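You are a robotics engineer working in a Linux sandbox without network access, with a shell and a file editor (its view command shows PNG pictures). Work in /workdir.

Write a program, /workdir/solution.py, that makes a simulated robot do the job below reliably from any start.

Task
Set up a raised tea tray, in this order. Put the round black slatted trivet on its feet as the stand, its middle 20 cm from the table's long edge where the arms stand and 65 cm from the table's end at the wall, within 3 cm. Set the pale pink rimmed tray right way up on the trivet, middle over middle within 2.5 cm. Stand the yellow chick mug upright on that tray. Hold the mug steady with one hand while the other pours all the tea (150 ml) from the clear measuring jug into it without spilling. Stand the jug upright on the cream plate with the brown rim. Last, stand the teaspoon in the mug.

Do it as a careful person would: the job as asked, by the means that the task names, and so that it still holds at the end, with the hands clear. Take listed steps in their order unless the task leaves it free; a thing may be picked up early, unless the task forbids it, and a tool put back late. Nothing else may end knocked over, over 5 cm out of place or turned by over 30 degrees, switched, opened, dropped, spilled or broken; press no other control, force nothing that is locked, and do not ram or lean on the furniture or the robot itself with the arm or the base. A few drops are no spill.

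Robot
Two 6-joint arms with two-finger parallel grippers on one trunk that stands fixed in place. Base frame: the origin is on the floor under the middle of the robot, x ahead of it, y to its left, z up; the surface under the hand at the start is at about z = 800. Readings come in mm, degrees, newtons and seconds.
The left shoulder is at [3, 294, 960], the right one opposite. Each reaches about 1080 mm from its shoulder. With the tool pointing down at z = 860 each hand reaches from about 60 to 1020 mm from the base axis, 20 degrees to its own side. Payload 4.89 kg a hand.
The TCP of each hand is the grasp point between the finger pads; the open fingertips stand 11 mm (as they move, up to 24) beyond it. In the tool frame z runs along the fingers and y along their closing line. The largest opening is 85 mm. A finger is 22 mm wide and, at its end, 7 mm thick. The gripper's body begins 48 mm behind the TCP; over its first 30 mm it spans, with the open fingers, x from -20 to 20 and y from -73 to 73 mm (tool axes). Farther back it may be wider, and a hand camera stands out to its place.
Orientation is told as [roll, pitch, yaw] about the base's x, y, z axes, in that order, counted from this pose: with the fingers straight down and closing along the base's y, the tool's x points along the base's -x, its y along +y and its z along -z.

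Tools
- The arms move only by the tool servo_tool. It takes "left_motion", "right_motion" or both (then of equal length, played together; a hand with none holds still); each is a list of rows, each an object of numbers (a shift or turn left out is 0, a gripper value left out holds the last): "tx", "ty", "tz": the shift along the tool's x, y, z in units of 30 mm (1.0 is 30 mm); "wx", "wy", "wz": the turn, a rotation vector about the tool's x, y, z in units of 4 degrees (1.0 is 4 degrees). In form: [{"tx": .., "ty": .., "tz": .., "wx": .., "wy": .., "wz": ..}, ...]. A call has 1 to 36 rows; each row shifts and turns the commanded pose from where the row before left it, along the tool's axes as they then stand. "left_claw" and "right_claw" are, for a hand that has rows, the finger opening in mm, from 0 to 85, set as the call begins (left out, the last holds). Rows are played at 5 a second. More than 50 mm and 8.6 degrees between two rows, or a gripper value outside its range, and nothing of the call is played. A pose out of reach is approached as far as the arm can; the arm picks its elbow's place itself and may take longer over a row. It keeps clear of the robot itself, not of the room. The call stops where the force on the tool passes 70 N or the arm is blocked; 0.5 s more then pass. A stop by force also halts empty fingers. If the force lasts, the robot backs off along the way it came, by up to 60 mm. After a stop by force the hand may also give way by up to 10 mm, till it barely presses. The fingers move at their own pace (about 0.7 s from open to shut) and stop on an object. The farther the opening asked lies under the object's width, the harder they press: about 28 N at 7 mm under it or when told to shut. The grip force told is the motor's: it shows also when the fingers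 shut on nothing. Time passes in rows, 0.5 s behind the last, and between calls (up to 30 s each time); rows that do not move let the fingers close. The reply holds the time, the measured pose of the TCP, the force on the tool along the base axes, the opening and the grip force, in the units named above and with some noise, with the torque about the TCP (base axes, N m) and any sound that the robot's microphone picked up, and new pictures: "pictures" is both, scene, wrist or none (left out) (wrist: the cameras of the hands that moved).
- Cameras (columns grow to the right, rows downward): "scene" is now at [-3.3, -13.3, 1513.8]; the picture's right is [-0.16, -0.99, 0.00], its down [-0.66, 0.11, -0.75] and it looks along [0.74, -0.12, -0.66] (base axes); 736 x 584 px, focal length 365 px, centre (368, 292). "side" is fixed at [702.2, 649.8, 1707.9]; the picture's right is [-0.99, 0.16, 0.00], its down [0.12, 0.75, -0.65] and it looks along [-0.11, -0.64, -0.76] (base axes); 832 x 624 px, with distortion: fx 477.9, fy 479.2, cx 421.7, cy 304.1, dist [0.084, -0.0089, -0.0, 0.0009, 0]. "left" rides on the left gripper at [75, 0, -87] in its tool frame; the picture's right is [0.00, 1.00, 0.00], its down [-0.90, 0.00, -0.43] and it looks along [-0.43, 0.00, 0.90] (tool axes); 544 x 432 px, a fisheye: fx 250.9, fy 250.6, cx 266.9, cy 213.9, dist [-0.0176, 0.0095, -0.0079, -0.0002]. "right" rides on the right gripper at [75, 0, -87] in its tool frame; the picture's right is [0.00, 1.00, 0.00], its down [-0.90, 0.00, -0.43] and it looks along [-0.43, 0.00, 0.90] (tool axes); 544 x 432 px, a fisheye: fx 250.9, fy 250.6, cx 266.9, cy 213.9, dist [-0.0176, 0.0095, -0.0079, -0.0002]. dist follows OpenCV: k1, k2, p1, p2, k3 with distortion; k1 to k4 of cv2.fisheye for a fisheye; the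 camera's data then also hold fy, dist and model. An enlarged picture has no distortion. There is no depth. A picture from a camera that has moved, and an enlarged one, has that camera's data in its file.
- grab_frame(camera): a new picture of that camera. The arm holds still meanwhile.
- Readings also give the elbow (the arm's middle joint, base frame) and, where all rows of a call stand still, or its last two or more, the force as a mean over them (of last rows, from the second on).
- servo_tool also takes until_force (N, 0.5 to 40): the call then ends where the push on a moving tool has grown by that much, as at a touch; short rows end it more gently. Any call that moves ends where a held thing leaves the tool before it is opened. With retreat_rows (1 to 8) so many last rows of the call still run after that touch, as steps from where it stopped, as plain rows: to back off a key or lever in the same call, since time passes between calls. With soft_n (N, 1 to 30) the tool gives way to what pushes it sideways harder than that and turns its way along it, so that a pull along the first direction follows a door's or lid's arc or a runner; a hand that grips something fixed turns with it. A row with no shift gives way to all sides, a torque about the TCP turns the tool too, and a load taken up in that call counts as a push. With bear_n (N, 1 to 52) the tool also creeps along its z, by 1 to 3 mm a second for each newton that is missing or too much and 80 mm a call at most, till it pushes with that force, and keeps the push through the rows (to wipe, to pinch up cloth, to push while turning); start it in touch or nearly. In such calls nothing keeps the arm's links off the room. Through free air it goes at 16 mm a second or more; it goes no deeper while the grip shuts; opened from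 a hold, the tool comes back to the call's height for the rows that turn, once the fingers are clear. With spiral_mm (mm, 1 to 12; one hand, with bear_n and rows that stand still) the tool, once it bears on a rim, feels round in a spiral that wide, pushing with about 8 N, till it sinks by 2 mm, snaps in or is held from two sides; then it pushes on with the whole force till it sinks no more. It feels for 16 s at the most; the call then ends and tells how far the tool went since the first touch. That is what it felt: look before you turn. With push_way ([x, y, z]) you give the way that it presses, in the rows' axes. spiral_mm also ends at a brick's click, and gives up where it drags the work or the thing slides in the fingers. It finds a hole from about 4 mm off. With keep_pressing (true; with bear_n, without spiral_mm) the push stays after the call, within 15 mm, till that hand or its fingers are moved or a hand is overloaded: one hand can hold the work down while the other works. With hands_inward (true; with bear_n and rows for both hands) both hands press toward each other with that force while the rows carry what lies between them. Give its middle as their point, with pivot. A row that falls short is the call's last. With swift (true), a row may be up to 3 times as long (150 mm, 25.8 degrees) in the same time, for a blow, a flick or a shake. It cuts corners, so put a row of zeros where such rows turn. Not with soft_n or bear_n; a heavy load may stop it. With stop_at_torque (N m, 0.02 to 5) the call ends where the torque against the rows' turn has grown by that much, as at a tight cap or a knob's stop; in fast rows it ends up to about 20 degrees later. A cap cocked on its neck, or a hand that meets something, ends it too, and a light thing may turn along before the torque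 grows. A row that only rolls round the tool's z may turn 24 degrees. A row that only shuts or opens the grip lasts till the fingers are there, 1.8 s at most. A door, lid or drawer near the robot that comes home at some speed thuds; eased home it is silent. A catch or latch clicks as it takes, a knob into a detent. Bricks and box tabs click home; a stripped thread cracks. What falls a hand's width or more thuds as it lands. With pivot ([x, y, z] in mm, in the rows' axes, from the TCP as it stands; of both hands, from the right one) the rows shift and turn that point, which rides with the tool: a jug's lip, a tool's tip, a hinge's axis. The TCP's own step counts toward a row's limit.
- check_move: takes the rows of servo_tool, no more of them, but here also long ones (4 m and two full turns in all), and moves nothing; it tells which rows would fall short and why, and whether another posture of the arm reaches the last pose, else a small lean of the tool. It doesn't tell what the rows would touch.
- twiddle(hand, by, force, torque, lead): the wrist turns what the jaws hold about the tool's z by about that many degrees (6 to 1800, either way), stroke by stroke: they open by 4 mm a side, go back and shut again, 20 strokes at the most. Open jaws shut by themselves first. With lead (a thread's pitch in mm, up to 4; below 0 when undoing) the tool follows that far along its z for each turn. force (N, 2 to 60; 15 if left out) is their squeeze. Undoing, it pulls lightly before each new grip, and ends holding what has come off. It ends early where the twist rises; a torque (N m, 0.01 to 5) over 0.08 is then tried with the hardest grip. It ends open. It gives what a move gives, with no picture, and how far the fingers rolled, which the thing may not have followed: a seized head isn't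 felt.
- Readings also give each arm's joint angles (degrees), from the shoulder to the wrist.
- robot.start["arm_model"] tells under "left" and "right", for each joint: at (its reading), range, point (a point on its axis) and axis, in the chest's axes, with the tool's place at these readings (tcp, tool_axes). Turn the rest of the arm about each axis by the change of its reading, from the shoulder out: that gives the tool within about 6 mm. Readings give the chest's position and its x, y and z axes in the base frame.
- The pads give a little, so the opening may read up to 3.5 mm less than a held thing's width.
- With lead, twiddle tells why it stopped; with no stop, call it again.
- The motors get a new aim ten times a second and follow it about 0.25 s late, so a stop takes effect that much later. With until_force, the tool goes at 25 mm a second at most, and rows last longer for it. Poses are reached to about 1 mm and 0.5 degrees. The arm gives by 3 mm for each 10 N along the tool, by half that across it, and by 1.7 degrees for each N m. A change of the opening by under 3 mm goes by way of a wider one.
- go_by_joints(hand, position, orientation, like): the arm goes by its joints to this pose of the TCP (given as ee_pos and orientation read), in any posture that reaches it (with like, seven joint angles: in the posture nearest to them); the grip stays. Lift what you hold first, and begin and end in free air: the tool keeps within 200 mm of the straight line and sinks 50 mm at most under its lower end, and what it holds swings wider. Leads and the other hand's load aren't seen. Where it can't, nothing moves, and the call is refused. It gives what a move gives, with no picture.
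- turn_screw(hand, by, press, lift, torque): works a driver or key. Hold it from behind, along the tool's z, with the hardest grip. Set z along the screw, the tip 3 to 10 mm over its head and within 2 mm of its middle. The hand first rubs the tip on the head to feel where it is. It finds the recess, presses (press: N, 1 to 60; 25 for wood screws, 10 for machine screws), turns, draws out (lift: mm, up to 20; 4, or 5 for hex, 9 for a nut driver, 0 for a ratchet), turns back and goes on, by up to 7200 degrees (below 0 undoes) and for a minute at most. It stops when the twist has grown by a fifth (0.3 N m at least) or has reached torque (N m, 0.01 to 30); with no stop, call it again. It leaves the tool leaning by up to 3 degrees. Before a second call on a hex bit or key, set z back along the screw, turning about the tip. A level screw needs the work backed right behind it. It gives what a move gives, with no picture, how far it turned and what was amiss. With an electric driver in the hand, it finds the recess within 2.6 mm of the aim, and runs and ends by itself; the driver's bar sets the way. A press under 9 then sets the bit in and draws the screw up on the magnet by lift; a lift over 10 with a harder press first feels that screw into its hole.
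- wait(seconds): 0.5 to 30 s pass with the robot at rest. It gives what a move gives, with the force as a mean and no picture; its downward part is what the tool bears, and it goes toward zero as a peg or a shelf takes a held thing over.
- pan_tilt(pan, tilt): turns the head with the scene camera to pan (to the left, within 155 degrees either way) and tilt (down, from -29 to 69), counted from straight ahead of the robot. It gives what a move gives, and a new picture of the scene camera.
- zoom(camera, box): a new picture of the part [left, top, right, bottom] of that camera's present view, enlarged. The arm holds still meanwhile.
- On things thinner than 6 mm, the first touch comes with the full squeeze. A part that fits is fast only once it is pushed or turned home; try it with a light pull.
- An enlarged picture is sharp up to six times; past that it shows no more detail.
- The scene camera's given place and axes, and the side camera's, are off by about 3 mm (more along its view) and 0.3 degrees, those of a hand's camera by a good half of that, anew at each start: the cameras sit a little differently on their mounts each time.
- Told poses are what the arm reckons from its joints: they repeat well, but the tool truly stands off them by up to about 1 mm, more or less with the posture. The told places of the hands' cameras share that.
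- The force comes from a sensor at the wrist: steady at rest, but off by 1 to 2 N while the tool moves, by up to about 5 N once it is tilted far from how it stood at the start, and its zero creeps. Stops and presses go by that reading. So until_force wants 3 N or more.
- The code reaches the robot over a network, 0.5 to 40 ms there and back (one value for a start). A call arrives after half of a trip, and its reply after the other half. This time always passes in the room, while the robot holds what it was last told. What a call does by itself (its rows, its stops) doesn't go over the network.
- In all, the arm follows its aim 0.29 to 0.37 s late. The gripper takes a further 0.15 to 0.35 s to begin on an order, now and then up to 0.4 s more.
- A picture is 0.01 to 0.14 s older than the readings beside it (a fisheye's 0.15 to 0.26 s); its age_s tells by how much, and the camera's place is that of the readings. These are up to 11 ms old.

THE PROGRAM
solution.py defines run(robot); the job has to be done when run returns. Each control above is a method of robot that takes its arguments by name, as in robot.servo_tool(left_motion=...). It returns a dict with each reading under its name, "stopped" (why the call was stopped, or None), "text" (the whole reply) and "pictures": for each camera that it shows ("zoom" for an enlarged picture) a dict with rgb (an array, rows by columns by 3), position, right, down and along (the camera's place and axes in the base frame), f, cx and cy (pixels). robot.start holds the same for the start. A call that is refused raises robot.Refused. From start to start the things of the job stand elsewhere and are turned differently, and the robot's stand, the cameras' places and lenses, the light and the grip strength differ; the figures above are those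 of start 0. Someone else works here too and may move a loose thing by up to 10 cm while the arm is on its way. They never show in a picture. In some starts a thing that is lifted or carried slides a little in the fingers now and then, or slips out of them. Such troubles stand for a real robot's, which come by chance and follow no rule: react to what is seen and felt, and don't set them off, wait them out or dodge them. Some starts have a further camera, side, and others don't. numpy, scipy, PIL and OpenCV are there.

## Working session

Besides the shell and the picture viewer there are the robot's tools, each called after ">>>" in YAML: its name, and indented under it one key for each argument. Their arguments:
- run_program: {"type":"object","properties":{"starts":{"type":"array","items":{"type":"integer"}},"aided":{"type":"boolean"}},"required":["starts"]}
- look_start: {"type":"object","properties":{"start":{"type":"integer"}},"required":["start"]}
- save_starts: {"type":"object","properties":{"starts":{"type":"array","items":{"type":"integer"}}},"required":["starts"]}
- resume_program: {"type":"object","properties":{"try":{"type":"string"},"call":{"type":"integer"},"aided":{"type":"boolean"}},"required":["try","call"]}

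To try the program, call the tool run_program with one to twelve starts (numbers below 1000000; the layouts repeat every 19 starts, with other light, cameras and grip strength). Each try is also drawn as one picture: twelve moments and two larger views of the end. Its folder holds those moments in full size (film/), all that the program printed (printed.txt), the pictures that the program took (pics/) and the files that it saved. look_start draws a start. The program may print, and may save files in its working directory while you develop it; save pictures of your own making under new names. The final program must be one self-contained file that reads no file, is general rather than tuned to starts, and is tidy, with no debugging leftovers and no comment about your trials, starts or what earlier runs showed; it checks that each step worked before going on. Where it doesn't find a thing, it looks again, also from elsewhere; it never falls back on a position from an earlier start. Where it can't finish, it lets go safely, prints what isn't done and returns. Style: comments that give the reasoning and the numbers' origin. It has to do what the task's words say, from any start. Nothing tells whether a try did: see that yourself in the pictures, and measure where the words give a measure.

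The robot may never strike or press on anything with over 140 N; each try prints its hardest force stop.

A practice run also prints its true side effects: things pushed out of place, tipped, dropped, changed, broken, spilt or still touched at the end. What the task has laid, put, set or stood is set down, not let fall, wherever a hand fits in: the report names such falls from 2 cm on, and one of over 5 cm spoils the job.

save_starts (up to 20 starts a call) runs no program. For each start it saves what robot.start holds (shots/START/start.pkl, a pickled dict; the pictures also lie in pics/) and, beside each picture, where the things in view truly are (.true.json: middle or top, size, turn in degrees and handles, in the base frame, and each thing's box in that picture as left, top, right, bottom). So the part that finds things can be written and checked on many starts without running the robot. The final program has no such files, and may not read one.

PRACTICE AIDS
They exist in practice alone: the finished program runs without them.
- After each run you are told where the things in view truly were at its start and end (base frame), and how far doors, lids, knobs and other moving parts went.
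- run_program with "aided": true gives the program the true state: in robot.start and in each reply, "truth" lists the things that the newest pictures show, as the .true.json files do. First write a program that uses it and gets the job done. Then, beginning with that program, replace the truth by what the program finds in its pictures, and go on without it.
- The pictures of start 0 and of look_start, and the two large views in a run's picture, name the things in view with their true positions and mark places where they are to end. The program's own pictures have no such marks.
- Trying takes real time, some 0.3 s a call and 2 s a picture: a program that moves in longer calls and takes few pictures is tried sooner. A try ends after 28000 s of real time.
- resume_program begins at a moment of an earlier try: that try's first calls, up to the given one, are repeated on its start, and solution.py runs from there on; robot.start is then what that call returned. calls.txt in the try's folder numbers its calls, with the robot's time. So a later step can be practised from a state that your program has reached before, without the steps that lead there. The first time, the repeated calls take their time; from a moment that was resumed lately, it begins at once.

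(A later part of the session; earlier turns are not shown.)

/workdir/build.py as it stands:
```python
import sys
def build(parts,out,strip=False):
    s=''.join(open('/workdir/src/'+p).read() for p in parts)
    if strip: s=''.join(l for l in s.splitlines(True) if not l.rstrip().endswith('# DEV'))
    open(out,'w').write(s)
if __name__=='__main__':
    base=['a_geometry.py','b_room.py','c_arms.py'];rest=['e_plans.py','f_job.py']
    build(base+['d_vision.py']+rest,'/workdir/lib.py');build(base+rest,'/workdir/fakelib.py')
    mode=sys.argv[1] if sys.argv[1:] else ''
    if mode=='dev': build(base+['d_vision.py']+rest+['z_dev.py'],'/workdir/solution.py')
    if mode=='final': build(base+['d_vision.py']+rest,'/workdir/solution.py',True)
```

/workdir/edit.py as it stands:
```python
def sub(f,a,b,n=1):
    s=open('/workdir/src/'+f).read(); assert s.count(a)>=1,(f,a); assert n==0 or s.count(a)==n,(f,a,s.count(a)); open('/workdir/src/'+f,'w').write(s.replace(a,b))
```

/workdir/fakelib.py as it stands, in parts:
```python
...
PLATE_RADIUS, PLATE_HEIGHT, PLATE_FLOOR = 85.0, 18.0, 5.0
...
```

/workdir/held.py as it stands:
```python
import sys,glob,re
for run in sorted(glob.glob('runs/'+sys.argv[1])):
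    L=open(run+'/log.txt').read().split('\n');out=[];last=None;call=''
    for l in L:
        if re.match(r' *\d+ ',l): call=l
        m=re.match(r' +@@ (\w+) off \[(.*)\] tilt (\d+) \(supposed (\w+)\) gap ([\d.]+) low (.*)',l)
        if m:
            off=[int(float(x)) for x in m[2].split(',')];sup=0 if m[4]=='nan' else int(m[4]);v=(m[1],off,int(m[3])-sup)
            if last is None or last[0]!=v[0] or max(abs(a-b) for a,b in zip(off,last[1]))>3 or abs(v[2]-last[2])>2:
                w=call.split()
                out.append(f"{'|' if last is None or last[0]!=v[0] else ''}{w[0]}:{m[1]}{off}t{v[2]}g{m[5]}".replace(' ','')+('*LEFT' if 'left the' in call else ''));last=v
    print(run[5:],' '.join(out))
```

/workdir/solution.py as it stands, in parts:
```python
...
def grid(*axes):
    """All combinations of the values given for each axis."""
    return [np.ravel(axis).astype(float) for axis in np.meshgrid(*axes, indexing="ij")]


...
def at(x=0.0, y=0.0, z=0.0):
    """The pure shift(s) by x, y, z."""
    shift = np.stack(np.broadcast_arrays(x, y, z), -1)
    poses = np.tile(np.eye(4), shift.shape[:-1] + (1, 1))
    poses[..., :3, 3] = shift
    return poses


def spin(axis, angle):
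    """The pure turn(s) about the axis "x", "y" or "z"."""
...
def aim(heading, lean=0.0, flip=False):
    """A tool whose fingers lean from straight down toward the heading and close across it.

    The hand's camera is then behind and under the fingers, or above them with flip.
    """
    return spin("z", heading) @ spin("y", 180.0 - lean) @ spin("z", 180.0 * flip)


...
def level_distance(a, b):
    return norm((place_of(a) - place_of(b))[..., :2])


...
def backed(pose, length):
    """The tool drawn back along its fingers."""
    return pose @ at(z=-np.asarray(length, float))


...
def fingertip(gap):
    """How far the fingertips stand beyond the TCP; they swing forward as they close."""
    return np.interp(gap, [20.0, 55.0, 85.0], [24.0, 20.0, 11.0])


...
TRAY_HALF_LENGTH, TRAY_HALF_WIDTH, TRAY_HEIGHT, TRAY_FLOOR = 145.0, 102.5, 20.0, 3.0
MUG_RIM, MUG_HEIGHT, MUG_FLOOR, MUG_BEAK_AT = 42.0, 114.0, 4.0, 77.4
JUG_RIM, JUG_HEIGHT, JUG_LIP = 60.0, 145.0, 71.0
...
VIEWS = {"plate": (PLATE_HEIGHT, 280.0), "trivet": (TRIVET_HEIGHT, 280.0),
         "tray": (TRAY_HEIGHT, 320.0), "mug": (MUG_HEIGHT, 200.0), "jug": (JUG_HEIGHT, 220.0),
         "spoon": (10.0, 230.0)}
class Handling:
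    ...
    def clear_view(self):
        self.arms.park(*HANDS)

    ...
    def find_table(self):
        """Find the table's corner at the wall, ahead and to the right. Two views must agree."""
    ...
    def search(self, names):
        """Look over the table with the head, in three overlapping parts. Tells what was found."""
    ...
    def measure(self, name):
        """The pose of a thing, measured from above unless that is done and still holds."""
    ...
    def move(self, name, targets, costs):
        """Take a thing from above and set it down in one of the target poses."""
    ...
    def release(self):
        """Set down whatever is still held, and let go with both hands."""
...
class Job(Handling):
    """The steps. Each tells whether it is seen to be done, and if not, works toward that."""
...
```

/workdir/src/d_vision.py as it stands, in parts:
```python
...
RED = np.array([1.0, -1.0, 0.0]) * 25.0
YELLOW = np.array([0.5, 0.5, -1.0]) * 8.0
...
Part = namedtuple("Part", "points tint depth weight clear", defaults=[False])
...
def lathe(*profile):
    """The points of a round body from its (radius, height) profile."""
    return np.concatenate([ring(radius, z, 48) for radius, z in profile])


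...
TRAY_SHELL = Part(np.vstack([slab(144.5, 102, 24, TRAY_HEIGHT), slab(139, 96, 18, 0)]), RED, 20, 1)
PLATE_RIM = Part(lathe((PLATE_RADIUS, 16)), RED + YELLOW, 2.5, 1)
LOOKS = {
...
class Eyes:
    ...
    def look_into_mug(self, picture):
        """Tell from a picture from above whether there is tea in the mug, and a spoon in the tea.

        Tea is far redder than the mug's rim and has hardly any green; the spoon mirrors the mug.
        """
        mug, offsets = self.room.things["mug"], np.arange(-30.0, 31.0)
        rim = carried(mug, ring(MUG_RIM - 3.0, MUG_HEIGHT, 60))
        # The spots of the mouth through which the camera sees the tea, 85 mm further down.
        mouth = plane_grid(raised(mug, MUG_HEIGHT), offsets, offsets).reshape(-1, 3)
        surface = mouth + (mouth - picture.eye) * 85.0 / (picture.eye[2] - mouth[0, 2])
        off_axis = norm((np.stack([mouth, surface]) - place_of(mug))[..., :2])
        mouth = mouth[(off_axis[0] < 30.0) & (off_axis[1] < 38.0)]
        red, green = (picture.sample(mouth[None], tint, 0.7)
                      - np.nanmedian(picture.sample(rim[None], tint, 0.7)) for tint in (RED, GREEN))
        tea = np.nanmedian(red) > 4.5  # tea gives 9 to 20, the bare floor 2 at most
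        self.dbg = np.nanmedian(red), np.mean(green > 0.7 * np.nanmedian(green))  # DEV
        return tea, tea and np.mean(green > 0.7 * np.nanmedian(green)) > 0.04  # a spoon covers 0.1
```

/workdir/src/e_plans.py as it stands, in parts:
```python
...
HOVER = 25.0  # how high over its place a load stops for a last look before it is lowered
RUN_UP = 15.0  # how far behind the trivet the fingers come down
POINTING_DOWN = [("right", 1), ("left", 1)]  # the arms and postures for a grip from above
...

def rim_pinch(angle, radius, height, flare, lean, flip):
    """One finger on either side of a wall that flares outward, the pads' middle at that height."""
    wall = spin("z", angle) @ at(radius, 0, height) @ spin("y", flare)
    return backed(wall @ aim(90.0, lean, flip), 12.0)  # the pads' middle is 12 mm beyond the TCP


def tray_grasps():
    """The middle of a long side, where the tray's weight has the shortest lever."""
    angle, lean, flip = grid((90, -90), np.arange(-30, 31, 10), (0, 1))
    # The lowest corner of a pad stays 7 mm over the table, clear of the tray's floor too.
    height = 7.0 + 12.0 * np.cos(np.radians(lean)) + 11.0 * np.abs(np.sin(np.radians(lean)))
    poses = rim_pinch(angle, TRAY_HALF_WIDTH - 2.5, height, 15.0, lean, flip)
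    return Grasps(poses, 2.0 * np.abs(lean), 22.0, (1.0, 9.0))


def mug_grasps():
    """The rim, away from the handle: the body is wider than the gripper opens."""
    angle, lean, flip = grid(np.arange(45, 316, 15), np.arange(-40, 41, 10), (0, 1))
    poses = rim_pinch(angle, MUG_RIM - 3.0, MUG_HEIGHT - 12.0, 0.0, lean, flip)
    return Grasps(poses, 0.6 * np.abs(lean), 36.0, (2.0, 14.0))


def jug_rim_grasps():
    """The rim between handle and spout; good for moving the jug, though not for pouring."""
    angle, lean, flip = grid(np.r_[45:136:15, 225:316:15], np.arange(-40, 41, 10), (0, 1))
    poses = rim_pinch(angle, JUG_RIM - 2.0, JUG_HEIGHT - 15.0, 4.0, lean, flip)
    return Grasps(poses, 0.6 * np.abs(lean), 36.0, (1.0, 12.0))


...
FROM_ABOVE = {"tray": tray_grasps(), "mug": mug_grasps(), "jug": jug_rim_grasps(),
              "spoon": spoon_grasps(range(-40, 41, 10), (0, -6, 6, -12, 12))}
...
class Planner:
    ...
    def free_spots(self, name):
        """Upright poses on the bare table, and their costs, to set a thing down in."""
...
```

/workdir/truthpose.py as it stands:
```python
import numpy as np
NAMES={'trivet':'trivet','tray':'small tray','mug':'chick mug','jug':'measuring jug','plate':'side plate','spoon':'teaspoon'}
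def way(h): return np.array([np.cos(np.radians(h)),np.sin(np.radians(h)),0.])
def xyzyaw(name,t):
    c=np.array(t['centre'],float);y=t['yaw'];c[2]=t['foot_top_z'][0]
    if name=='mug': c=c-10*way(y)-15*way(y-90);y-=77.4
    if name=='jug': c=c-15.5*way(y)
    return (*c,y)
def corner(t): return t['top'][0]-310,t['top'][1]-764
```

```bash
cd /workdir; cp -r src src_c7; python - <<'E'
from edit import sub
sub('d_vision.py',"PLATE_RIM = Part(lathe((PLATE_RADIUS, 16)), RED + YELLOW, 2.5, 1)","PLATE_RIM = Part(lathe((PLATE_RADIUS + 1.0, 16)), RED + YELLOW, 2.5, 1)  # the brown band's edge")
sub('d_vision.py',"""        tea = np.nanmedian(red) > 4.5  # tea gives 9 to 20, the bare floor 2 at most
        self.dbg = np.nanmedian(red), np.mean(green > 0.7 * np.nanmedian(green))  # DEV
""","""        tea = np.nanmedian(red - 5.0 * green) > 11.0  # tea gives 15 or more, the bare floor 7
        self.dbg = np.nanmedian(red - 5.0 * green), np.mean(green > 0.7 * np.nanmedian(green))  # DEV
""")
E
python held.py '02[24]_*' | cut -c1-420; cat t38.py | head -40; cat src/z_fault.py
```

```text
022_start101 |45:tray[-3,1,-8]t5g3.1 50:tray[-3,2,0]t0g3.1 |66:mug[1,6,-2]t3g9.2 73:mug[-2,8,-4]t0g35.6 |90:jug[-1,2,2]t0g5.3 117:jug[1,-2,-2]t3g10.1 132:jug[-1,-2,-6]t0g32.8 |156:spoon[-2,0,0]t7g7.6 158:spoon[-2,0,0]t0g7.6 164:spoon[-1,0,-9]t-9g28.0
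022_start106 |36:tray[-1,5,-18]t0g0.0*LEFT 49:tray[0,2,-9]t5g3.3 50:tray[0,2,-15]t7g3.3 54:tray[-1,3,-4]t0g3.0 |69:mug[2,2,0]t3g7.0 71:mug[0,4,-3]t6g6.3 76:mug[0,5,-6]t0g35.9 |93:jug[0,3,-2]t0g4.8 119:jug[1,-1,-3]t3g10.0 134:jug[2,0,-3]t0g32.9 |159:spoon[-3,0,0]t3g7.0 178:spoon[-7,0,-1]t3g7.0 184:spoon[5,-1,-10]t-6g27.8
022_start116 |34:tray[4,-1,-7]t4g3.2 39:tray[5,-1,0]t0g3.2 |54:mug[-2,-1,-2]t4g5.5 60:mug[-7,0,-4]t0g36.0 |77:jug[0,-1,2]t1g5.2 103:jug[0,-1,-2]t2g9.5 |143:spoon[-3,0,1]t4g7.2 145:spoon[-3,1,0]t0g7.2 151:spoon[-3,1,-9]t-8g28.0
022_start125 |36:tray[-1,1,-7]t4g3.3 41:tray[-1,2,-1]t0g3.3 |56:mug[3,4,0]t3g7.3 63:mug[5,3,-4]t0g35.6 |80:jug[-1,3,1]t1g4.8 81:jug[-2,0,-9]t2g4.8 134:jug[1,-1,-2]t2g9.7 142:jug[1,-5,-2]t5g9.7 149:jug[2,-4,-6]t0g32.8 |185:spoon[-2,0,0]t14g7.3 204:spoon[-2,0,0]t1g7.3 210:spoon[6,0,-10]t-4g27.5
022_start126 |36:tray[-2,1,-7]t5g3.2 41:tray[-2,1,0]t0g3.2 |56:mug[-1,0,-2]t3g7.2 62:mug[-4,2,-3]t0g36.5 |79:jug[-1,1,0]t0g4.8 |145:spoon[-3,1,0]t0g7.6 170:spoon[0,-1,-9]t-8g28.3
022_start127 |45:tray[0,1,-6]t5g3.1 50:tray[0,1,0]t0g3.1 |65:mug[0,-5,-3]t3g6.6 71:mug[-2,-9,-5]t0g36.0 |88:jug[-2,1,0]t0g3.5 89:jug[-2,0,-5]t0g2.8 91:jug[5,-12,-5]t0g36.0 114:jug[0,-2,-2]t2g9.4 |154:spoon[0,0,1]t1g7.7 162:spoon[1,0,-11]t-10g28.3
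022_start128 |36:tray[1,1,-8]t5g3.2 37:tray[1,2,-15]t6g2.8 41:tray[1,3,-4]t0g2.8 |56:mug[-2,1,-4]t5g5.6 62:mug[-7,2,-6]t0g36.0 |103:jug[1,1,0]t1g5.2 129:jug[1,-3,-2]t4g9.6 131:jug[1,-8,-2]t2g9.6 136:jug[1,-8,-3]t5g9.6 143:jug[2,-6,-6]t0g32.8 |189:spoon[-1,0,2]t0g8.0 190:spoon[-9,26,-22]t0g0.0*LEFT 205:spoon[-2,0,2]t0g7.2 230:spoon[-2,0,-10]t-9g28.1
022_start129 |35:tray[2,-1,-6]t4g3.2 40:tray[2,-2,0]t0g3.2 |55:mug[1,4,-1]t4g7.6 61:mug[-1,7,-4]t0g36.0 |78:jug[0,0,2]t0g4.9 105:jug[0,3,-2]t1g10.1 120:jug[-4,3,-6]t0g32.8 |154:spoon[-5,-1,1]t3g7.6 155:spoon[-23,-3,-23]t18g0.0*LEFT 170:spoon[-3,0,1]t18g7.2 189:spoon[-2,0,0]t2g7.6 195:spoon[6,3,-8]t-5g28.1
022_start130 |44:tray[0,0,-7]t4g3.2 49:tray[1,1,0]t0g3.2 |65:mug[0,-4,-2]t4g8.0 72:mug[-1,-7,-3]t0g36.4 |90:jug[-2,0,2]t1g5.2 115:jug[1,1,-4]t1g10.0 130:jug[-3,0,-6]t0g33.2 |155:spoon[1,0,1]t2g8.0 180:spoon[5,1,-9]t-6g28.1
022_start131 |35:tray[1,0,-8]t5g3.2 40:tray[1,-1,-1]t0g3.2 |55:mug[3,3,0]t3g6.1 62:mug[4,3,-2]t0g35.8 |79:jug[-1,0,0]t1g3.8 105:jug[1,-1,-6]t2g10.2 115:jug[1,-9,-3]t4g9.6 121:jug[-2,-5,-6]t0g32.6 |147:spoon[-7,0,-18]t0g0.0 162:spoon[-2,0,0]t1g7.7 170:spoon[-6,0,-11]t-6g28.5
022_start132 |35:tray[0,-1,-8]t5g3.1 40:tray[0,-2,0]t0g3.1 |55:mug[4,-3,-1]t4g6.5 62:mug[5,-7,-4]t0g36.0 76:mug[3,-3,-2]t5g6.5 82:mug[4,-5,-6]t0g36.0 |100:jug[-2,-1,1]t1g5.2 126:jug[1,3,-3]t1g10.3 141:jug[-3,2,-2]t-1g33.1 163:jug[2,2,2]t0g5.2 164:jug[1,2,-2]t1g5.2 |186:spoon[-1,0,1]t1g7.9 206:spoon[-7,0,1]t1g7.2 212:spoon[-2,-1,-8]t-8g27.6
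022_start133 |35:tray[1,-1,-6]t4g3.3 40:tray[1,-1,0]t0g3.3 |55:mug[1,4,-3]t4g6.4 62:mug[0,6,-5]t0g36.1 |79:jug[2,2,3]t1g4.8 105:jug[0,-3,-1]t2g9.9 |152:spoon[0,0,1]t0g7.9 177:spoon[-1,0,-9]t-8g27.9
024_start134 |36:tray[0,0,-9]t5g3.2 41:tray[0,1,-1]t0g3.2 |56:mug[-1,2,-2]t5g5.6 62:mug[-5,5,-4]t0g36.0 |80:jug[1,3,3]t1g4.8 105:jug[1,0,-2]t3g9.5 120:jug[-1,0,-6]t0g33.2 |145:spoon[-5,0,0]t1g7.7 164:spoon[-1,0,0]t0g7.7 172:spoon[-1,-1,-10]t-8g28.4
024_start135 |41:tray[1,-1,-9]t5g3.2 46:tray[1,-2,0]t0g3.2 |61:mug[-3,0,-4]t6g5.6 67:mug[-8,3,-6]t0g36.0 |84:jug[-1,-2,1]t1g5.1 118:jug[1,-2,-3]t3g9.6 125:jug[2,-2,-5]t0g32.8 |150:spoon[-1,-1,0]t1g7.7 160:spoon[0,-1,-9]t-9g28.5
024_start136 |37:tray[-1,-1,-9]t5g3.1 38:tray[-2,-2,-16]t6g2.9 42:tray[0,-3,-6]t-1g2.9 |58:mug[-2,0,-4]t4g7.7 64:mug[-5,-2,-5]t0g36.0 |81:jug[0,1,1]t-1g5.3 137:jug[1,-4,-2]t2g9.6 |177:spoon[-1,0,0]t0g7.7 179:spoon[36,33,-85]t-45g0.0*LEFT 196:spoon[1,0,0]t0g7.7 206:spoon[2,0,-12]t-10g28.3
024_start137 |35:tray[0,1,-7]t5g3.2 40:tray[0,1,0]t0g3.2 |56:mug[-2,2,-3]t4g9.2 62:mug[-5,5,-5]t0g36.7 |79:jug[-1,3,1]t0g4.9 131:jug[0,3,-3]t2g9.7 |180:spoon[-2,1,-1]t19g7.3 182:spoon[-3,1,1]t2g7.3 190:spoon[-3,3,-11]t-8g28.1
024_start138 |36:tray[-1,1,-8]t5g3.2 41:tray[-2,2,0]t0g3.2 |56:mug[-1,-4,-2]t5g6.4 62:mug[-5,-8,-3]t0g36.0 |90:jug[1,1,-3]t3g9.9 105:jug[2,0,-4]t0g32.8 |130:spoon[0,0,2]t1g7.5 140:spoon[6,0,-10]t-6g27.5
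024_start139 |47:tray[3,-1,-7]t5g3.2 52:tray[4,-1,0]t0g3.2 |68:mug[1,6,-2]t3g9.2 69:mug[-2,4,-5]t6g8.5 75:mug[-6,6,-7]t0g36.0 |92:jug[-1,0,0]t1g4.8 122:jug[0,-5,-3]t2g10.0 |167:spoon[2,1,1]t0g7.5 175:spoon[-3,0,-1]t1g7.5 177:spoon[-1,0,-10]t-7g28.5
024_start140 |45:tray[-2,0,-6]t4g3.2 50:tray[-1,-1,0]t0g3.2 |65:mug[2,-3,-3]t4g6.4 71:mug[3,-4,-6]t0g36.0 |89:jug[-2,1,0]t0g4.0 114:jug[0,-3,-2]t2g9.6 |154:spoon[-2,0,0]t0g7.2 181:spoon[4,0,-10]t-5g27.2
024_start141 |35:tray[2,0,-6]t4g3.2 36:tray[1,1,-11]t5g3.2 40:tray[2,2,-4]t-1g2.9 |56:mug[3,-7,-2]t3g9.5 57:mug[-6,-3,-7]t10g7.6 62:mug[-17,-4,-9]t0g36.0 |80:jug[0,2,1]t0g4.9 105:jug[1,-1,-4]t2g10.4 106:jug[1,7,-3]t4g10.1 120:jug[-4,2,-6]t0g32.8 |145:spoon[0,0,1]t2g7.6 164:spoon[78,4,-116]t-65g0.0 183:spoon[-2,-1,0]t12g7.6 186:spoon[-4,-16,0]t18g28.1 200:spoon[-1,0,0]t18g7.6 202:spoon[-1,1,0]t2g7.6 210:spoon[6,1,-11]
024_start142 |35:tray[1,0,-9]t5g3.2 40:tray[0,-2,-1]t0g3.2 |64:mug[0,-3,2]t2g9.6 70:mug[1,-4,0]t-1g36.4 |119:jug[0,1,-3]t2g10.0 |159:spoon[-4,0,1]t0g7.2 169:spoon[8,1,-12]t-8g26.8
024_start143 |44:tray[-1,1,-9]t5g3.2 49:tray[-1,2,-1]t0g3.2 |64:mug[2,1,1]t3g6.4 70:mug[3,2,-2]t0g36.1 |87:jug[0,1,1]t0g5.5 113:jug[1,1,-3]t2g9.9 128:jug[-3,1,-5]t0g33.1 |153:spoon[0,0,2]t4g7.1 172:spoon[-1,-1,0]t0g7.6 180:spoon[1,0,-9]t-10g28.3
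024_start144 |36:tray[0,-1,-8]t5g3.1 41:tray[1,-2,0]t0g3.1 |56:mug[3,3,-2]t3g6.7 63:mug[3,5,-5]t0g36.4 |80:jug[-1,3,3]t1g4.8 106:jug[1,0,-2]t2g10.1 |146:spoon[1,-1,1]t1g7.6 173:spoon[5,-1,-8]t-6g27.2
024_start145 |36:tray[-1,0,-7]t5g3.2 37:tray[-1,1,-15]t6g2.9 41:tray[-1,2,-5]t0g2.9 |56:mug[-1,3,-1]t3g7.2 57:mug[0,6,-20]t3g5.5 62:mug[-2,6,-22]t0g35.9 |79:jug[0,2,2]t0g4.4 105:jug[0,-1,-3]t2g10.1 |145:spoon[-1,1,0]t2g8.0 171:spoon[-1,1,1]t-1g7.6 172:spoon[0,1,-9]t-8g28.3
from cache import *
import collections
F=collect(lambda d:'state' in d and (d['cam']=='zoom' and d['where'].startswith('trivet>search') or d['note'][0]=='plate' and d['cam']!='scene' or d['where'].startswith('jug>measure>look_down')),'runs/02[024]*')
R=collections.defaultdict(list)
for f in F:
    d=data.load(f);T=truth(d,'plate')
    if T is None: continue
    P=picture(d);u,v=P.pixels(place_of(T));h,w=P.hidden.shape
    if not(60<u<w-60 and 50<v<h-50): continue
    kind=d['where'].split('>')[0]+('-under' if 'confirm_under' in d['where'] else '')+('-head' if d['cam']=='zoom' else '')
    for r,dep in ((85,2.5),(86,2.5),(87,2.5),(87,3.5),(88,3.5)):
        L=LOOKS['plate']._replace(parts=[Part(lathe((r,16)),RED+YELLOW,dep,1)])
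        s,p=P.fit(L,T,12,0);R[kind,r,dep].append((s,level_distance(p,T)))
for k in sorted(R):
    a=np.array(R[k]);print(k,len(a),'score',np.percentile(a[:,0],[0,10,50]).round(2),'err',np.percentile(a[:,1],[50,100]).round(1))


# ---- rehearsal of recoveries: let go of a load once, at a given distance from the end of its way
_FAULTS = {508: [("tray", 105), ("mug", 125), ("spoon", 85)], 621: [("tray", 150), ("mug", 190), ("spoon", 110)],
           530: [("tray", 75), ("jug", 40), ("spoon", 65)], 279: [("tray", 200), ("mug", 60), ("spoon", 30)]}
_follow = Arms.follow
_run2 = run


def run(robot):
    x = [t for t in robot.start["truth"] if t["name"] == "trivet"][0]["centre"][0]
    todo = dict(_FAULTS[min(_FAULTS, key=lambda k: abs(k - x))])

    def follow(s, hand, path, step=40.0, turn=7.0, claw=None, **o):
        held = s.holding[hand]
        if held and held[0] in todo and level_distance(path[0], path[-1]) > todo[held[0]] + 10 and (held[0] != "spoon" or path[-1][2, 3] > 950):
            left = todo.pop(held[0]); things = path @ inv(held[1])
            i = max(1, int(np.argmax(level_distance(things, things[-1]) < left)))
            _follow(s, hand, path[:i + 1], step, turn)
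            s.set_fingers(hand, 16.0); s.set_fingers(hand, 0.0)
            raise Trouble(f"[{held[0]} let go at {np.round(place_of(things[i])).tolist()}]")
        return _follow(s, hand, path, step, turn, claw, **o)
    Arms.follow = follow
    _run2(robot)
```

```bash
cd /workdir; python - <<'E'
from edit import sub
sub('e_plans.py','''def rim_pinch(angle, radius, height, flare, lean, flip):
    """One finger on either side of a wall that flares outward, the pads' middle at that height."""
    wall = spin("z", angle) @ at(radius, 0, height) @ spin("y", flare)
    return backed(wall @ aim(90.0, lean, flip), 12.0)  # the pads' middle is 12 mm beyond the TCP
''','''def rim_pinch(angle, radius, height, flare, lean, flip, beyond):
    """One finger on either side of a wall that flares outward, the tips so far beyond a spot on it."""
    wall = spin("z", angle) @ at(radius, 0, height) @ spin("y", flare)
    return backed(wall @ aim(90.0, lean, flip), fingertip(0.0) - beyond)
''')
sub('e_plans.py',"rim_pinch(angle, TRAY_HALF_WIDTH - 2.5, height, 15.0, lean, flip)","rim_pinch(angle, TRAY_HALF_WIDTH - 2.5, height, 15.0, lean, flip, 12.0)")
sub('e_plans.py',"""    poses = rim_pinch(angle, MUG_RIM - 3.0, MUG_HEIGHT - 12.0, 0.0, lean, flip)
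""","""    height = MUG_HEIGHT - HALF_PAD * np.cos(np.radians(lean))
    poses = rim_pinch(angle, MUG_RIM - 3.0, height, 0.0, lean, flip, HALF_PAD)
""")
sub('e_plans.py',"""    poses = rim_pinch(angle, JUG_RIM - 2.0, JUG_HEIGHT - 15.0, 4.0, lean, flip)
""","""    height = JUG_HEIGHT - HALF_PAD * np.cos(np.radians(lean))
    poses = rim_pinch(angle, JUG_RIM - 2.0, height, 4.0, lean, flip, HALF_PAD)
""")
sub('e_plans.py',"""RUN_UP = 15.0""","""HALF_PAD = 18.0  # a tall rim is held with the pads' whole length, in case it slides in them
RUN_UP = 15.0""")
E
python build.py dev; cat >> solution.py <<'E'


def _run(robot):
    job = Job(robot)
    job.room.corner = job.find_table(); job.search(VIEWS)
    for name, flare, lean0, dr in (("mug", 0, 0, 0), ("mug", -5, 0, 1), ("mug", -5, 40, 1), ("mug", -5, -20, 1), ("jug", 4, 0, 0), ("jug", 4, 40, 0)):
        angle, lean, flip = grid(np.arange(45, 316, 15) if name == "mug" else np.r_[45:136:15, 225:316:15], (lean0, -lean0), (0, 1))
        H, R = (MUG_HEIGHT, MUG_RIM - 3) if name == "mug" else (JUG_HEIGHT, JUG_RIM - 2)
        poses = rim_pinch(angle, R + dr, H - HALF_PAD * np.cos(np.radians(lean)), flare, lean, flip, HALF_PAD)
        FROM_ABOVE[name] = FROM_ABOVE[name]._replace(poses=poses, costs=0 * lean)
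        print('====', name, flare, lean0, file=robot.log)
        try:
            job.measure(name)
            spots, costs = job.plan.free_spots(name)
            job.move(name, spots, costs + 100 * (level_distance(spots, job.things[name]) < 50))
        except Trouble as t:
            print(name, flare, lean0, t); job.release()
    job.clear_view()
E
```

```text
(no output)
```

>>> run_program:
  starts: [145,141,101]
  aided: true

```text
start 145: the program crashed; ended at 3 s after 1 calls; force stops 0; side effects: none; picture: runs/025_start145/film.png
truly, at the start (base frame, mm): trivet middle [518.0, 154.0, 809.0], turned -80.0 degrees; back table top [740.0, 134.0, 800.0], turned 90.0 degrees; small tray middle [712.0, -259.0, 810.0], turned 90.0 degrees; chick mug middle [957.0, -369.0, 857.0], turned -14.0 degrees; measuring jug middle [887.0, -7.0, 872.0], turned -20.0 degrees; side plate middle [856.0, 269.0, 809.0], turned 24.0 degrees; teaspoon middle [957.0, -161.0, 807.0], turned 156.0 degrees
truly, at the end (base frame, mm): trivet middle [518.0, 154.0, 809.0], turned -80.0 degrees; back table top [740.0, 134.0, 800.0], turned 90.0 degrees; small tray middle [712.0, -259.0, 810.0], turned 90.0 degrees; chick mug middle [957.0, -369.0, 857.0], turned -14.0 degrees; measuring jug middle [887.0, -7.0, 872.0], turned -20.0 degrees; side plate middle [856.0, 269.0, 809.0], turned 24.0 degrees; teaspoon middle [957.0, -161.0, 807.0], turned 156.0 degrees
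Traceback (most recent call last):
  File "solution.py", line 1773, in run
    _run(spy)
    ~~~~^^^^^
  File "solution.py", line 1779, in _run
    job.room.corner = job.find_table(); job.search(VIEWS)
                      ~~~~~~~~~~~~~~^^
  File "solution.py", line 1308, in find_table
    for picture in self.table_views(place_of(guess)):
                   ~~~~~~~~~~~~~~~~^^^^^^^^^^^^^^^^^
  File "solution.py", line 1298, in table_views
    self.clear_view()
    ~~~~~~~~~~~~~~~^^
  File "solution.py", line 1285, in clear_view
    self.arms.park(*HANDS)
    ~~~~~~~~~~~~~~^^^^^^^^
  File "solution.py", line 629, in park
    self.travel(hand, PARK[hand], 1)
    ~~~~~~~~~~~^^^^^^^^^^^^^^^^^^^^^
  File "solution.py", line 609, in travel
    self.follow(hand, self.route(hand, goal), claw=WIDE_OPEN)
    ~~~~~~~~~~~^^^^^^^^^^^^^^^^^^^^^^^^^^^^^^^^^^^^^^^^^^^^^^
  File "solution.py", line 552, in follow
    return any(self.play(hand, poses, claw, **options) for poses in paced(path, step, turn))
  File "solution.py", line 552, in <genexpr>
    return any(self.play(hand, poses, claw, **options) for poses in paced(path, step, turn))
               ~~~~~~~~~^^^^^^^^^^^^^^^^^^^^^^^^^^^^^^
  File "solution.py", line 539, in play
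    self.readings = self.robot.servo_tool(**options)
                    ~~~~~~~~~~~~~~~~~~~~~^^^^^^^^^^^
  File "solution.py", line 1728, in call
    held = job.arms.holding[h]
           ^^^^^^^^
AttributeError: 'NoneType' object has no attribute 'arms'

start 141: the program crashed; ended at 4 s after 1 calls; force stops 0; side effects: none; picture: runs/025_start141/film.png
truly, at the start (base frame, mm): trivet middle [595.0, 264.0, 809.0], turned -91.0 degrees; back table top [790.0, 134.0, 800.0], turned 90.0 degrees; small tray middle [580.0, -257.0, 810.0], turned 90.0 degrees; chick mug middle [715.0, -544.0, 857.0], turned -135.0 degrees; measuring jug middle [939.0, -129.0, 872.0], turned 21.0 degrees; side plate middle [812.0, 259.0, 809.0], turned 175.0 degrees; teaspoon middle [829.0, -369.0, 807.0], turned 145.0 degrees
truly, at the end (base frame, mm): trivet middle [595.0, 264.0, 809.0], turned -91.0 degrees; back table top [790.0, 134.0, 800.0], turned 90.0 degrees; small tray middle [580.0, -257.0, 810.0], turned 90.0 degrees; chick mug middle [715.0, -544.0, 857.0], turned -135.0 degrees; measuring jug middle [939.0, -129.0, 872.0], turned 21.0 degrees; side plate middle [812.0, 259.0, 809.0], turned 175.0 degrees; teaspoon middle [829.0, -369.0, 807.0], turned 145.0 degrees
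Traceback (most recent call last):
  File "solution.py", line 1773, in run
    _run(spy)
    ~~~~^^^^^
  File "solution.py", line 1779, in _run
    job.room.corner = job.find_table(); job.search(VIEWS)
                      ~~~~~~~~~~~~~~^^
  File "solution.py", line 1308, in find_table
    for picture in self.table_views(place_of(guess)):
                   ~~~~~~~~~~~~~~~~^^^^^^^^^^^^^^^^^
  File "solution.py", line 1298, in table_views
    self.clear_view()
    ~~~~~~~~~~~~~~~^^
  File "solution.py", line 1285, in clear_view
    self.arms.park(*HANDS)
    ~~~~~~~~~~~~~~^^^^^^^^
  File "solution.py", line 629, in park
    self.travel(hand, PARK[hand], 1)
    ~~~~~~~~~~~^^^^^^^^^^^^^^^^^^^^^
  File "solution.py", line 609, in travel
    self.follow(hand, self.route(hand, goal), claw=WIDE_OPEN)
    ~~~~~~~~~~~^^^^^^^^^^^^^^^^^^^^^^^^^^^^^^^^^^^^^^^^^^^^^^
  File "solution.py", line 552, in follow
    return any(self.play(hand, poses, claw, **options) for poses in paced(path, step, turn))
  File "solution.py", line 552, in <genexpr>
    return any(self.play(hand, poses, claw, **options) for poses in paced(path, step, turn))
               ~~~~~~~~~^^^^^^^^^^^^^^^^^^^^^^^^^^^^^^
  File "solution.py", line 539, in play
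    self.readings = self.robot.servo_tool(**options)
                    ~~~~~~~~~~~~~~~~~~~~~^^^^^^^^^^^
  File "solution.py", line 1728, in call
    held = job.arms.holding[h]
           ^^^^^^^^
AttributeError: 'NoneType' object has no attribute 'arms'

start 101: the program crashed; ended at 4 s after 1 calls; force stops 0; side effects: none; picture: runs/025_start101/film.png
truly, at the start (base frame, mm): trivet middle [279.0, 219.0, 809.0], turned -176.0 degrees; back table top [490.0, 184.0, 800.0], turned 90.0 degrees; small tray middle [336.0, -183.0, 810.0], turned 90.0 degrees; chick mug middle [502.0, -510.0, 857.0], turned 132.0 degrees; measuring jug middle [619.0, 87.0, 872.0], turned -125.0 degrees; side plate middle [587.0, 329.0, 809.0], turned 130.0 degrees; teaspoon middle [655.0, -298.0, 807.0], turned -124.0 degrees; lamp head middle [703.0, -402.0, 1135.0], turned to -0.4 degrees (shut -30.0, open 50.0)
truly, at the end (base frame, mm): trivet middle [279.0, 219.0, 809.0], turned -176.0 degrees; back table top [490.0, 184.0, 800.0], turned 90.0 degrees; small tray middle [336.0, -183.0, 810.0], turned 90.0 degrees; chick mug middle [502.0, -510.0, 857.0], turned 132.0 degrees; measuring jug middle [619.0, 87.0, 872.0], turned -125.0 degrees; side plate middle [587.0, 329.0, 809.0], turned 130.0 degrees; teaspoon middle [655.0, -298.0, 807.0], turned -124.0 degrees; lamp head middle [703.0, -402.0, 1135.0], turned to -0.4 degrees (shut -30.0, open 50.0)
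truly, parts that move: lamp head turns from -30 (shut) to 50 (open) degrees: -0.4 at the start, -0.4 to -0.4 on the way, -0.4 at the end
Traceback (most recent call last):
  File "solution.py", line 1773, in run
    _run(spy)
    ~~~~^^^^^
  File "solution.py", line 1779, in _run
    job.room.corner = job.find_table(); job.search(VIEWS)
                      ~~~~~~~~~~~~~~^^
  File "solution.py", line 1308, in find_table
    for picture in self.table_views(place_of(guess)):
                   ~~~~~~~~~~~~~~~~^^^^^^^^^^^^^^^^^
  File "solution.py", line 1298, in table_views
    self.clear_view()
    ~~~~~~~~~~~~~~~^^
  File "solution.py", line 1285, in clear_view
    self.arms.park(*HANDS)
    ~~~~~~~~~~~~~~^^^^^^^^
  File "solution.py", line 629, in park
    self.travel(hand, PARK[hand], 1)
    ~~~~~~~~~~~^^^^^^^^^^^^^^^^^^^^^
  File "solution.py", line 609, in travel
    self.follow(hand, self.route(hand, goal), claw=WIDE_OPEN)
    ~~~~~~~~~~~^^^^^^^^^^^^^^^^^^^^^^^^^^^^^^^^^^^^^^^^^^^^^^
  File "solution.py", line 552, in follow
    return any(self.play(hand, poses, claw, **options) for poses in paced(path, step, turn))
  File "solution.py", line 552, in <genexpr>
    return any(self.play(hand, poses, claw, **options) for poses in paced(path, step, turn))
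               ~~~~~~~~~^^^^^^^^^^^^^^^^^^^^^^^^^^^^^^
  File "solution.py", line 539, in play
    self.readings = self.robot.servo_tool(**options)
                    ~~~~~~~~~~~~~~~~~~~~~^^^^^^^^^^^
  File "solution.py", line 1728, in call
    held = job.arms.holding[h]
           ^^^^^^^^
AttributeError: 'NoneType' object has no attribute 'arms'
```

```bash
cd /workdir; echo "
_run.__code__ = _run.__code__.replace(co_name='run')" >> solution.py
```

```text
(no output)
```

>>> run_program:
  starts: [145,141,101]
  aided: true

```text
start 145: the program ran to its end; ended at 209 s after 101 calls; force stops 0; side effects: none; picture: runs/026_start145/film.png
truly, at the start (base frame, mm): trivet middle [518.0, 154.0, 809.0], turned -80.0 degrees; back table top [740.0, 134.0, 800.0], turned 90.0 degrees; small tray middle [712.0, -259.0, 810.0], turned 90.0 degrees; chick mug middle [957.0, -369.0, 857.0], turned -14.0 degrees; measuring jug middle [887.0, -7.0, 872.0], turned -20.0 degrees; side plate middle [856.0, 269.0, 809.0], turned 24.0 degrees; teaspoon middle [957.0, -161.0, 807.0], turned 156.0 degrees
truly, at the end (base frame, mm): trivet middle [518.0, 154.0, 809.0], turned -80.0 degrees; back table top [740.0, 134.0, 800.0], turned 90.0 degrees; small tray middle [712.0, -259.0, 810.0], turned 90.0 degrees; chick mug middle [885.0, -272.0, 857.0], turned -50.0 degrees; measuring jug middle [789.0, 44.0, 872.0], turned -31.0 degrees; side plate middle [856.0, 269.0, 809.0], turned 24.0 degrees; teaspoon middle [957.0, -161.0, 807.0], turned 156.0 degrees
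truly, parts that move: lamp head turns from -30 (shut) to 50 (open) degrees: -0.4 at the start, -0.4 to -0.4 on the way, -0.4 at the end; lamp button slides from 0 (shut) to 2 (open) mm: -0 at the start, -0 to -0 on the way, -0 at the end; thermometer button slides from 0 (shut) to 2 (open) mm: -0 at the start, -0 to -0 on the way, -0 at the end
calls 101 clock 209.1 cpu 22.7

start 141: the program ran to its end; ended at 148 s after 71 calls; force stops 0; side effects: none; picture: runs/026_start141/film.png
truly, at the start (base frame, mm): trivet middle [595.0, 264.0, 809.0], turned -91.0 degrees; back table top [790.0, 134.0, 800.0], turned 90.0 degrees; small tray middle [580.0, -257.0, 810.0], turned 90.0 degrees; chick mug middle [715.0, -544.0, 857.0], turned -135.0 degrees; measuring jug middle [939.0, -129.0, 872.0], turned 21.0 degrees; side plate middle [812.0, 259.0, 809.0], turned 175.0 degrees; teaspoon middle [829.0, -369.0, 807.0], turned 145.0 degrees
truly, at the end (base frame, mm): trivet middle [595.0, 264.0, 809.0], turned -91.0 degrees; back table top [790.0, 134.0, 800.0], turned 90.0 degrees; small tray middle [580.0, -257.0, 810.0], turned 90.0 degrees; chick mug middle [865.0, -313.0, 857.0], turned -130.0 degrees; measuring jug middle [904.0, -1.0, 872.0], turned 29.0 degrees; side plate middle [812.0, 259.0, 809.0], turned 175.0 degrees; teaspoon middle [829.0, -369.0, 807.0], turned 145.0 degrees
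truly, parts that move: lamp head turns from -30 (shut) to 50 (open) degrees: -0.4 at the start, -0.4 to -0.4 on the way, -0.4 at the end; lamp button slides from 0 (shut) to 2 (open) mm: -0 at the start, -0 to -0 on the way, -0 at the end
mug 0 0 no grip takes the mug to its place
mug -5 0 no grip takes the mug to its place
calls 71 clock 148.3 cpu 17.4

start 101: the program ran to its end; ended at 148 s after 71 calls; force stops 0; side effects: none; picture: runs/026_start101/film.png
truly, at the start (base frame, mm): trivet middle [279.0, 219.0, 809.0], turned -176.0 degrees; back table top [490.0, 184.0, 800.0], turned 90.0 degrees; small tray middle [336.0, -183.0, 810.0], turned 90.0 degrees; chick mug middle [502.0, -510.0, 857.0], turned 132.0 degrees; measuring jug middle [619.0, 87.0, 872.0], turned -125.0 degrees; side plate middle [587.0, 329.0, 809.0], turned 130.0 degrees; teaspoon middle [655.0, -298.0, 807.0], turned -124.0 degrees; lamp head middle [703.0, -402.0, 1135.0], turned to -0.4 degrees (shut -30.0, open 50.0)
truly, at the end (base frame, mm): trivet middle [279.0, 219.0, 809.0], turned -176.0 degrees; back table top [490.0, 184.0, 800.0], turned 90.0 degrees; small tray middle [336.0, -183.0, 810.0], turned 90.0 degrees; chick mug middle [526.0, -302.0, 857.0], turned 130.0 degrees; measuring jug middle [578.0, 31.0, 872.0], turned -119.0 degrees; side plate middle [587.0, 329.0, 809.0], turned 130.0 degrees; teaspoon middle [655.0, -298.0, 807.0], turned -124.0 degrees; lamp head middle [703.0, -402.0, 1135.0], turned to -0.4 degrees (shut -30.0, open 50.0)
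truly, parts that move: lamp head turns from -30 (shut) to 50 (open) degrees: -0.4 at the start, -0.4 to -0.4 on the way, -0.4 at the end; lamp button slides from 0 (shut) to 2 (open) mm: -0 at the start, -0 to -0 on the way, -0 at the end
mug 0 0 no grip takes the mug to its place
mug -5 0 no grip takes the mug to its place
calls 71 clock 148.4 cpu 24.4
```

```bash
cd /workdir; for s in 145 141 101; do echo $s; grep -E "====|@@|STOP" runs/026_start$s/log.txt | cut -c1-190 | awk '/@@/{print $2,$4,$5,$6,"t"$8,"g"$12; next} /STOP/{next} {print}' | uniq | tr '\n' ';' | sed 's/====/\n==/g'; echo; done
```

```text
145

== mug 0 0;mug [1.0, 1.0, -1.0] t0 g8.0;mug [0.0, 1.0, -0.0] t0 g8.0;mug [-0.0, 1.0, -0.0] t0 g8.0;mug [-0.0, 1.0, -0.0] t0 g36.5;
== mug -5 0;mug [-1.0, -10.0, -16.0] t8 g6.5;mug [-1.0, -11.0, -16.0] t10 g6.5;mug [-1.0, -10.0, -17.0] t10 g6.5;mug [-3.0, -18.0, -19.0] t2 g36.5;
== mug -5 40;mug [6.0, 5.0, -3.0] t6 g10.4;mug [6.0, 5.0, -4.0] t6 g10.4;mug [5.0, 5.0, -3.0] t6 g10.4;mug [9.0, 10.0, -8.0] t0 g35.9;
== mug -5 -20;mug [7.0, -4.0, -1.0] t4 g8.4;mug [7.0, -3.0, -1.0] t3 g8.4;mug [6.0, -3.0, -0.0] t3 g8.4;mug [7.0, -6.0, -3.0] t0 g35.9;
== jug 4 0;jug [-3.0, -1.0, 2.0] t1 g3.6;jug [-2.0, -1.0, 3.0] t0 g3.6;jug [-2.0, -1.0, 2.0] t0 g35.9;
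== jug 4 40;jug [-3.0, 2.0, 1.0] t1 g7.2;jug [-2.0, 2.0, 2.0] t1 g7.2;jug [-3.0, 2.0, 1.0] t1 g7.2;jug [-3.0, 1.0, 0.0] t0 g35.5;
141

== mug 0 0;
== mug -5 0;
== mug -5 40;mug [5.0, 6.0, -3.0] t7 g10.1;mug [5.0, 6.0, -3.0] t6 g10.1;mug [6.0, 6.0, -3.0] t6 g10.1;mug [8.0, 11.0, -8.0] t0 g36.7;
== mug -5 -20;mug [4.0, 5.0, -1.0] t5 g8.8;mug [4.0, 4.0, -2.0] t5 g8.5;mug [4.0, 4.0, -2.0] t5 g8.8;mug [6.0, 9.0, -6.0] t0 g36.0;
== jug 4 0;jug [-1.0, 3.0, 0.0] t1 g4.9;jug [-1.0, 2.0, 0.0] t1 g4.9;jug [-1.0, 2.0, 1.0] t0 g4.9;jug [-1.0, 2.0, -0.0] t0 g36.0;
== jug 4 40;jug [-0.0, 1.0, 1.0] t1 g7.2;jug [-0.0, 1.0, 0.0] t0 g36.4;
101

== mug 0 0;
== mug -5 0;
== mug -5 40;mug [-2.0, 6.0, -5.0] t6 g10.9;mug [-6.0, 5.0, -9.0] t8 g9.5;mug [-5.0, 4.0, -8.0] t8 g9.5;mug [-11.0, 8.0, -11.0] t0 g36.4;
== mug -5 -20;mug [-2.0, 1.0, -3.0] t4 g8.4;mug [-3.0, 0.0, -3.0] t4 g8.4;mug [-2.0, -0.0, -3.0] t4 g8.4;mug [-4.0, 3.0, -5.0] t0 g36.1;
== jug 4 0;jug [1.0, -0.0, -1.0] t0 g4.8;jug [0.0, -1.0, -1.0] t0 g4.8;jug [0.0, 0.0, -0.0] t0 g4.8;jug [0.0, 0.0, -1.0] t0 g36.1;
== jug 4 40;jug [-1.0, -3.0, 2.0] t0 g7.3;jug [-1.0, -3.0, 2.0] t1 g7.3;jug [-1.0, -3.0, 1.0] t0 g7.3;jug [-1.0, -2.0, 0.0] t0 g36.1;
```

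```bash
cd /workdir; python - <<'E'
s=open('solution.py').read()
a='(("mug", 0, 0, 0), ("mug", -5, 0, 1), ("mug", -5, 40, 1), ("mug", -5, -20, 1), ("jug", 4, 0, 0), ("jug", 4, 40, 0))'
assert a in s
s=s.replace(a,'(("mug", 0, 40, 0), ("mug", 0, 20, 0), ("mug", 3, 40, -1), ("mug", 3, 20, -1), ("mug", 0, 10, 0), ("mug", 0, 30, -1))')
open('solution.py','w').write(s)
E
```

```text
(no output)
```

>>> run_program:
  starts: [145,141,101]
  aided: true

```text
start 145: the program ran to its end; ended at 180 s after 95 calls; force stops 0; side effects: none; picture: runs/027_start145/film.png
truly, at the start (base frame, mm): trivet middle [518.0, 154.0, 809.0], turned -80.0 degrees; back table top [740.0, 134.0, 800.0], turned 90.0 degrees; small tray middle [712.0, -259.0, 810.0], turned 90.0 degrees; chick mug middle [957.0, -369.0, 857.0], turned -14.0 degrees; measuring jug middle [887.0, -7.0, 872.0], turned -20.0 degrees; side plate middle [856.0, 269.0, 809.0], turned 24.0 degrees; teaspoon middle [957.0, -161.0, 807.0], turned 156.0 degrees
truly, at the end (base frame, mm): trivet middle [518.0, 154.0, 809.0], turned -80.0 degrees; back table top [740.0, 134.0, 800.0], turned 90.0 degrees; small tray middle [712.0, -259.0, 810.0], turned 90.0 degrees; chick mug middle [904.0, -332.0, 857.0], turned -16.0 degrees; measuring jug middle [887.0, -7.0, 872.0], turned -20.0 degrees; side plate middle [856.0, 269.0, 809.0], turned 24.0 degrees; teaspoon middle [957.0, -161.0, 807.0], turned 156.0 degrees
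truly, parts that move: lamp head turns from -30 (shut) to 50 (open) degrees: -0.4 at the start, -0.4 to -0.4 on the way, -0.4 at the end; lamp button slides from 0 (shut) to 2 (open) mm: -0 at the start, -0 to -0 on the way, -0 at the end
mug 0 40 the mug is no longer seen where it was
calls 95 clock 179.6 cpu 18.9

start 141: the program ran to its end; ended at 163 s after 80 calls; force stops 0; side effects: none; picture: runs/027_start141/film.png
truly, at the start (base frame, mm): trivet middle [595.0, 264.0, 809.0], turned -91.0 degrees; back table top [790.0, 134.0, 800.0], turned 90.0 degrees; small tray middle [580.0, -257.0, 810.0], turned 90.0 degrees; chick mug middle [715.0, -544.0, 857.0], turned -135.0 degrees; measuring jug middle [939.0, -129.0, 872.0], turned 21.0 degrees; side plate middle [812.0, 259.0, 809.0], turned 175.0 degrees; teaspoon middle [829.0, -369.0, 807.0], turned 145.0 degrees
truly, at the end (base frame, mm): trivet middle [595.0, 264.0, 809.0], turned -91.0 degrees; back table top [790.0, 134.0, 800.0], turned 90.0 degrees; small tray middle [580.0, -257.0, 810.0], turned 90.0 degrees; chick mug middle [938.0, -315.0, 857.0], turned -98.0 degrees; measuring jug middle [939.0, -129.0, 872.0], turned 21.0 degrees; side plate middle [812.0, 259.0, 809.0], turned 175.0 degrees; teaspoon middle [829.0, -369.0, 807.0], turned 145.0 degrees
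truly, parts that move: lamp head turns from -30 (shut) to 50 (open) degrees: -0.4 at the start, -0.4 to -0.4 on the way, -0.4 at the end; lamp button slides from 0 (shut) to 2 (open) mm: -0 at the start, -0 to -0 on the way, -0 at the end
mug 0 20 the mug is no longer seen where it was
mug 0 10 no grip takes the mug to its place
calls 80 clock 163.4 cpu 15.5

start 101: the program ran to its end; ended at 183 s after 93 calls; force stops 0; side effects: none; picture: runs/027_start101/film.png
truly, at the start (base frame, mm): trivet middle [279.0, 219.0, 809.0], turned -176.0 degrees; back table top [490.0, 184.0, 800.0], turned 90.0 degrees; small tray middle [336.0, -183.0, 810.0], turned 90.0 degrees; chick mug middle [502.0, -510.0, 857.0], turned 132.0 degrees; measuring jug middle [619.0, 87.0, 872.0], turned -125.0 degrees; side plate middle [587.0, 329.0, 809.0], turned 130.0 degrees; teaspoon middle [655.0, -298.0, 807.0], turned -124.0 degrees; lamp head middle [703.0, -402.0, 1135.0], turned to -0.4 degrees (shut -30.0, open 50.0)
truly, at the end (base frame, mm): trivet middle [279.0, 219.0, 809.0], turned -176.0 degrees; back table top [490.0, 184.0, 800.0], turned 90.0 degrees; small tray middle [336.0, -183.0, 810.0], turned 90.0 degrees; chick mug middle [590.0, -122.0, 857.0], turned 134.0 degrees; measuring jug middle [619.0, 87.0, 872.0], turned -125.0 degrees; side plate middle [587.0, 329.0, 809.0], turned 130.0 degrees; teaspoon middle [655.0, -298.0, 807.0], turned -124.0 degrees; lamp head middle [703.0, -402.0, 1135.0], turned to -0.4 degrees (shut -30.0, open 50.0)
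truly, parts that move: lamp head turns from -30 (shut) to 50 (open) degrees: -0.4 at the start, -0.4 to -0.4 on the way, -0.4 at the end; lamp button slides from 0 (shut) to 2 (open) mm: -0 at the start, -0 to -0 on the way, -0 at the end
mug 3 40 the mug is no longer seen where it was
calls 93 clock 182.9 cpu 25.5
```

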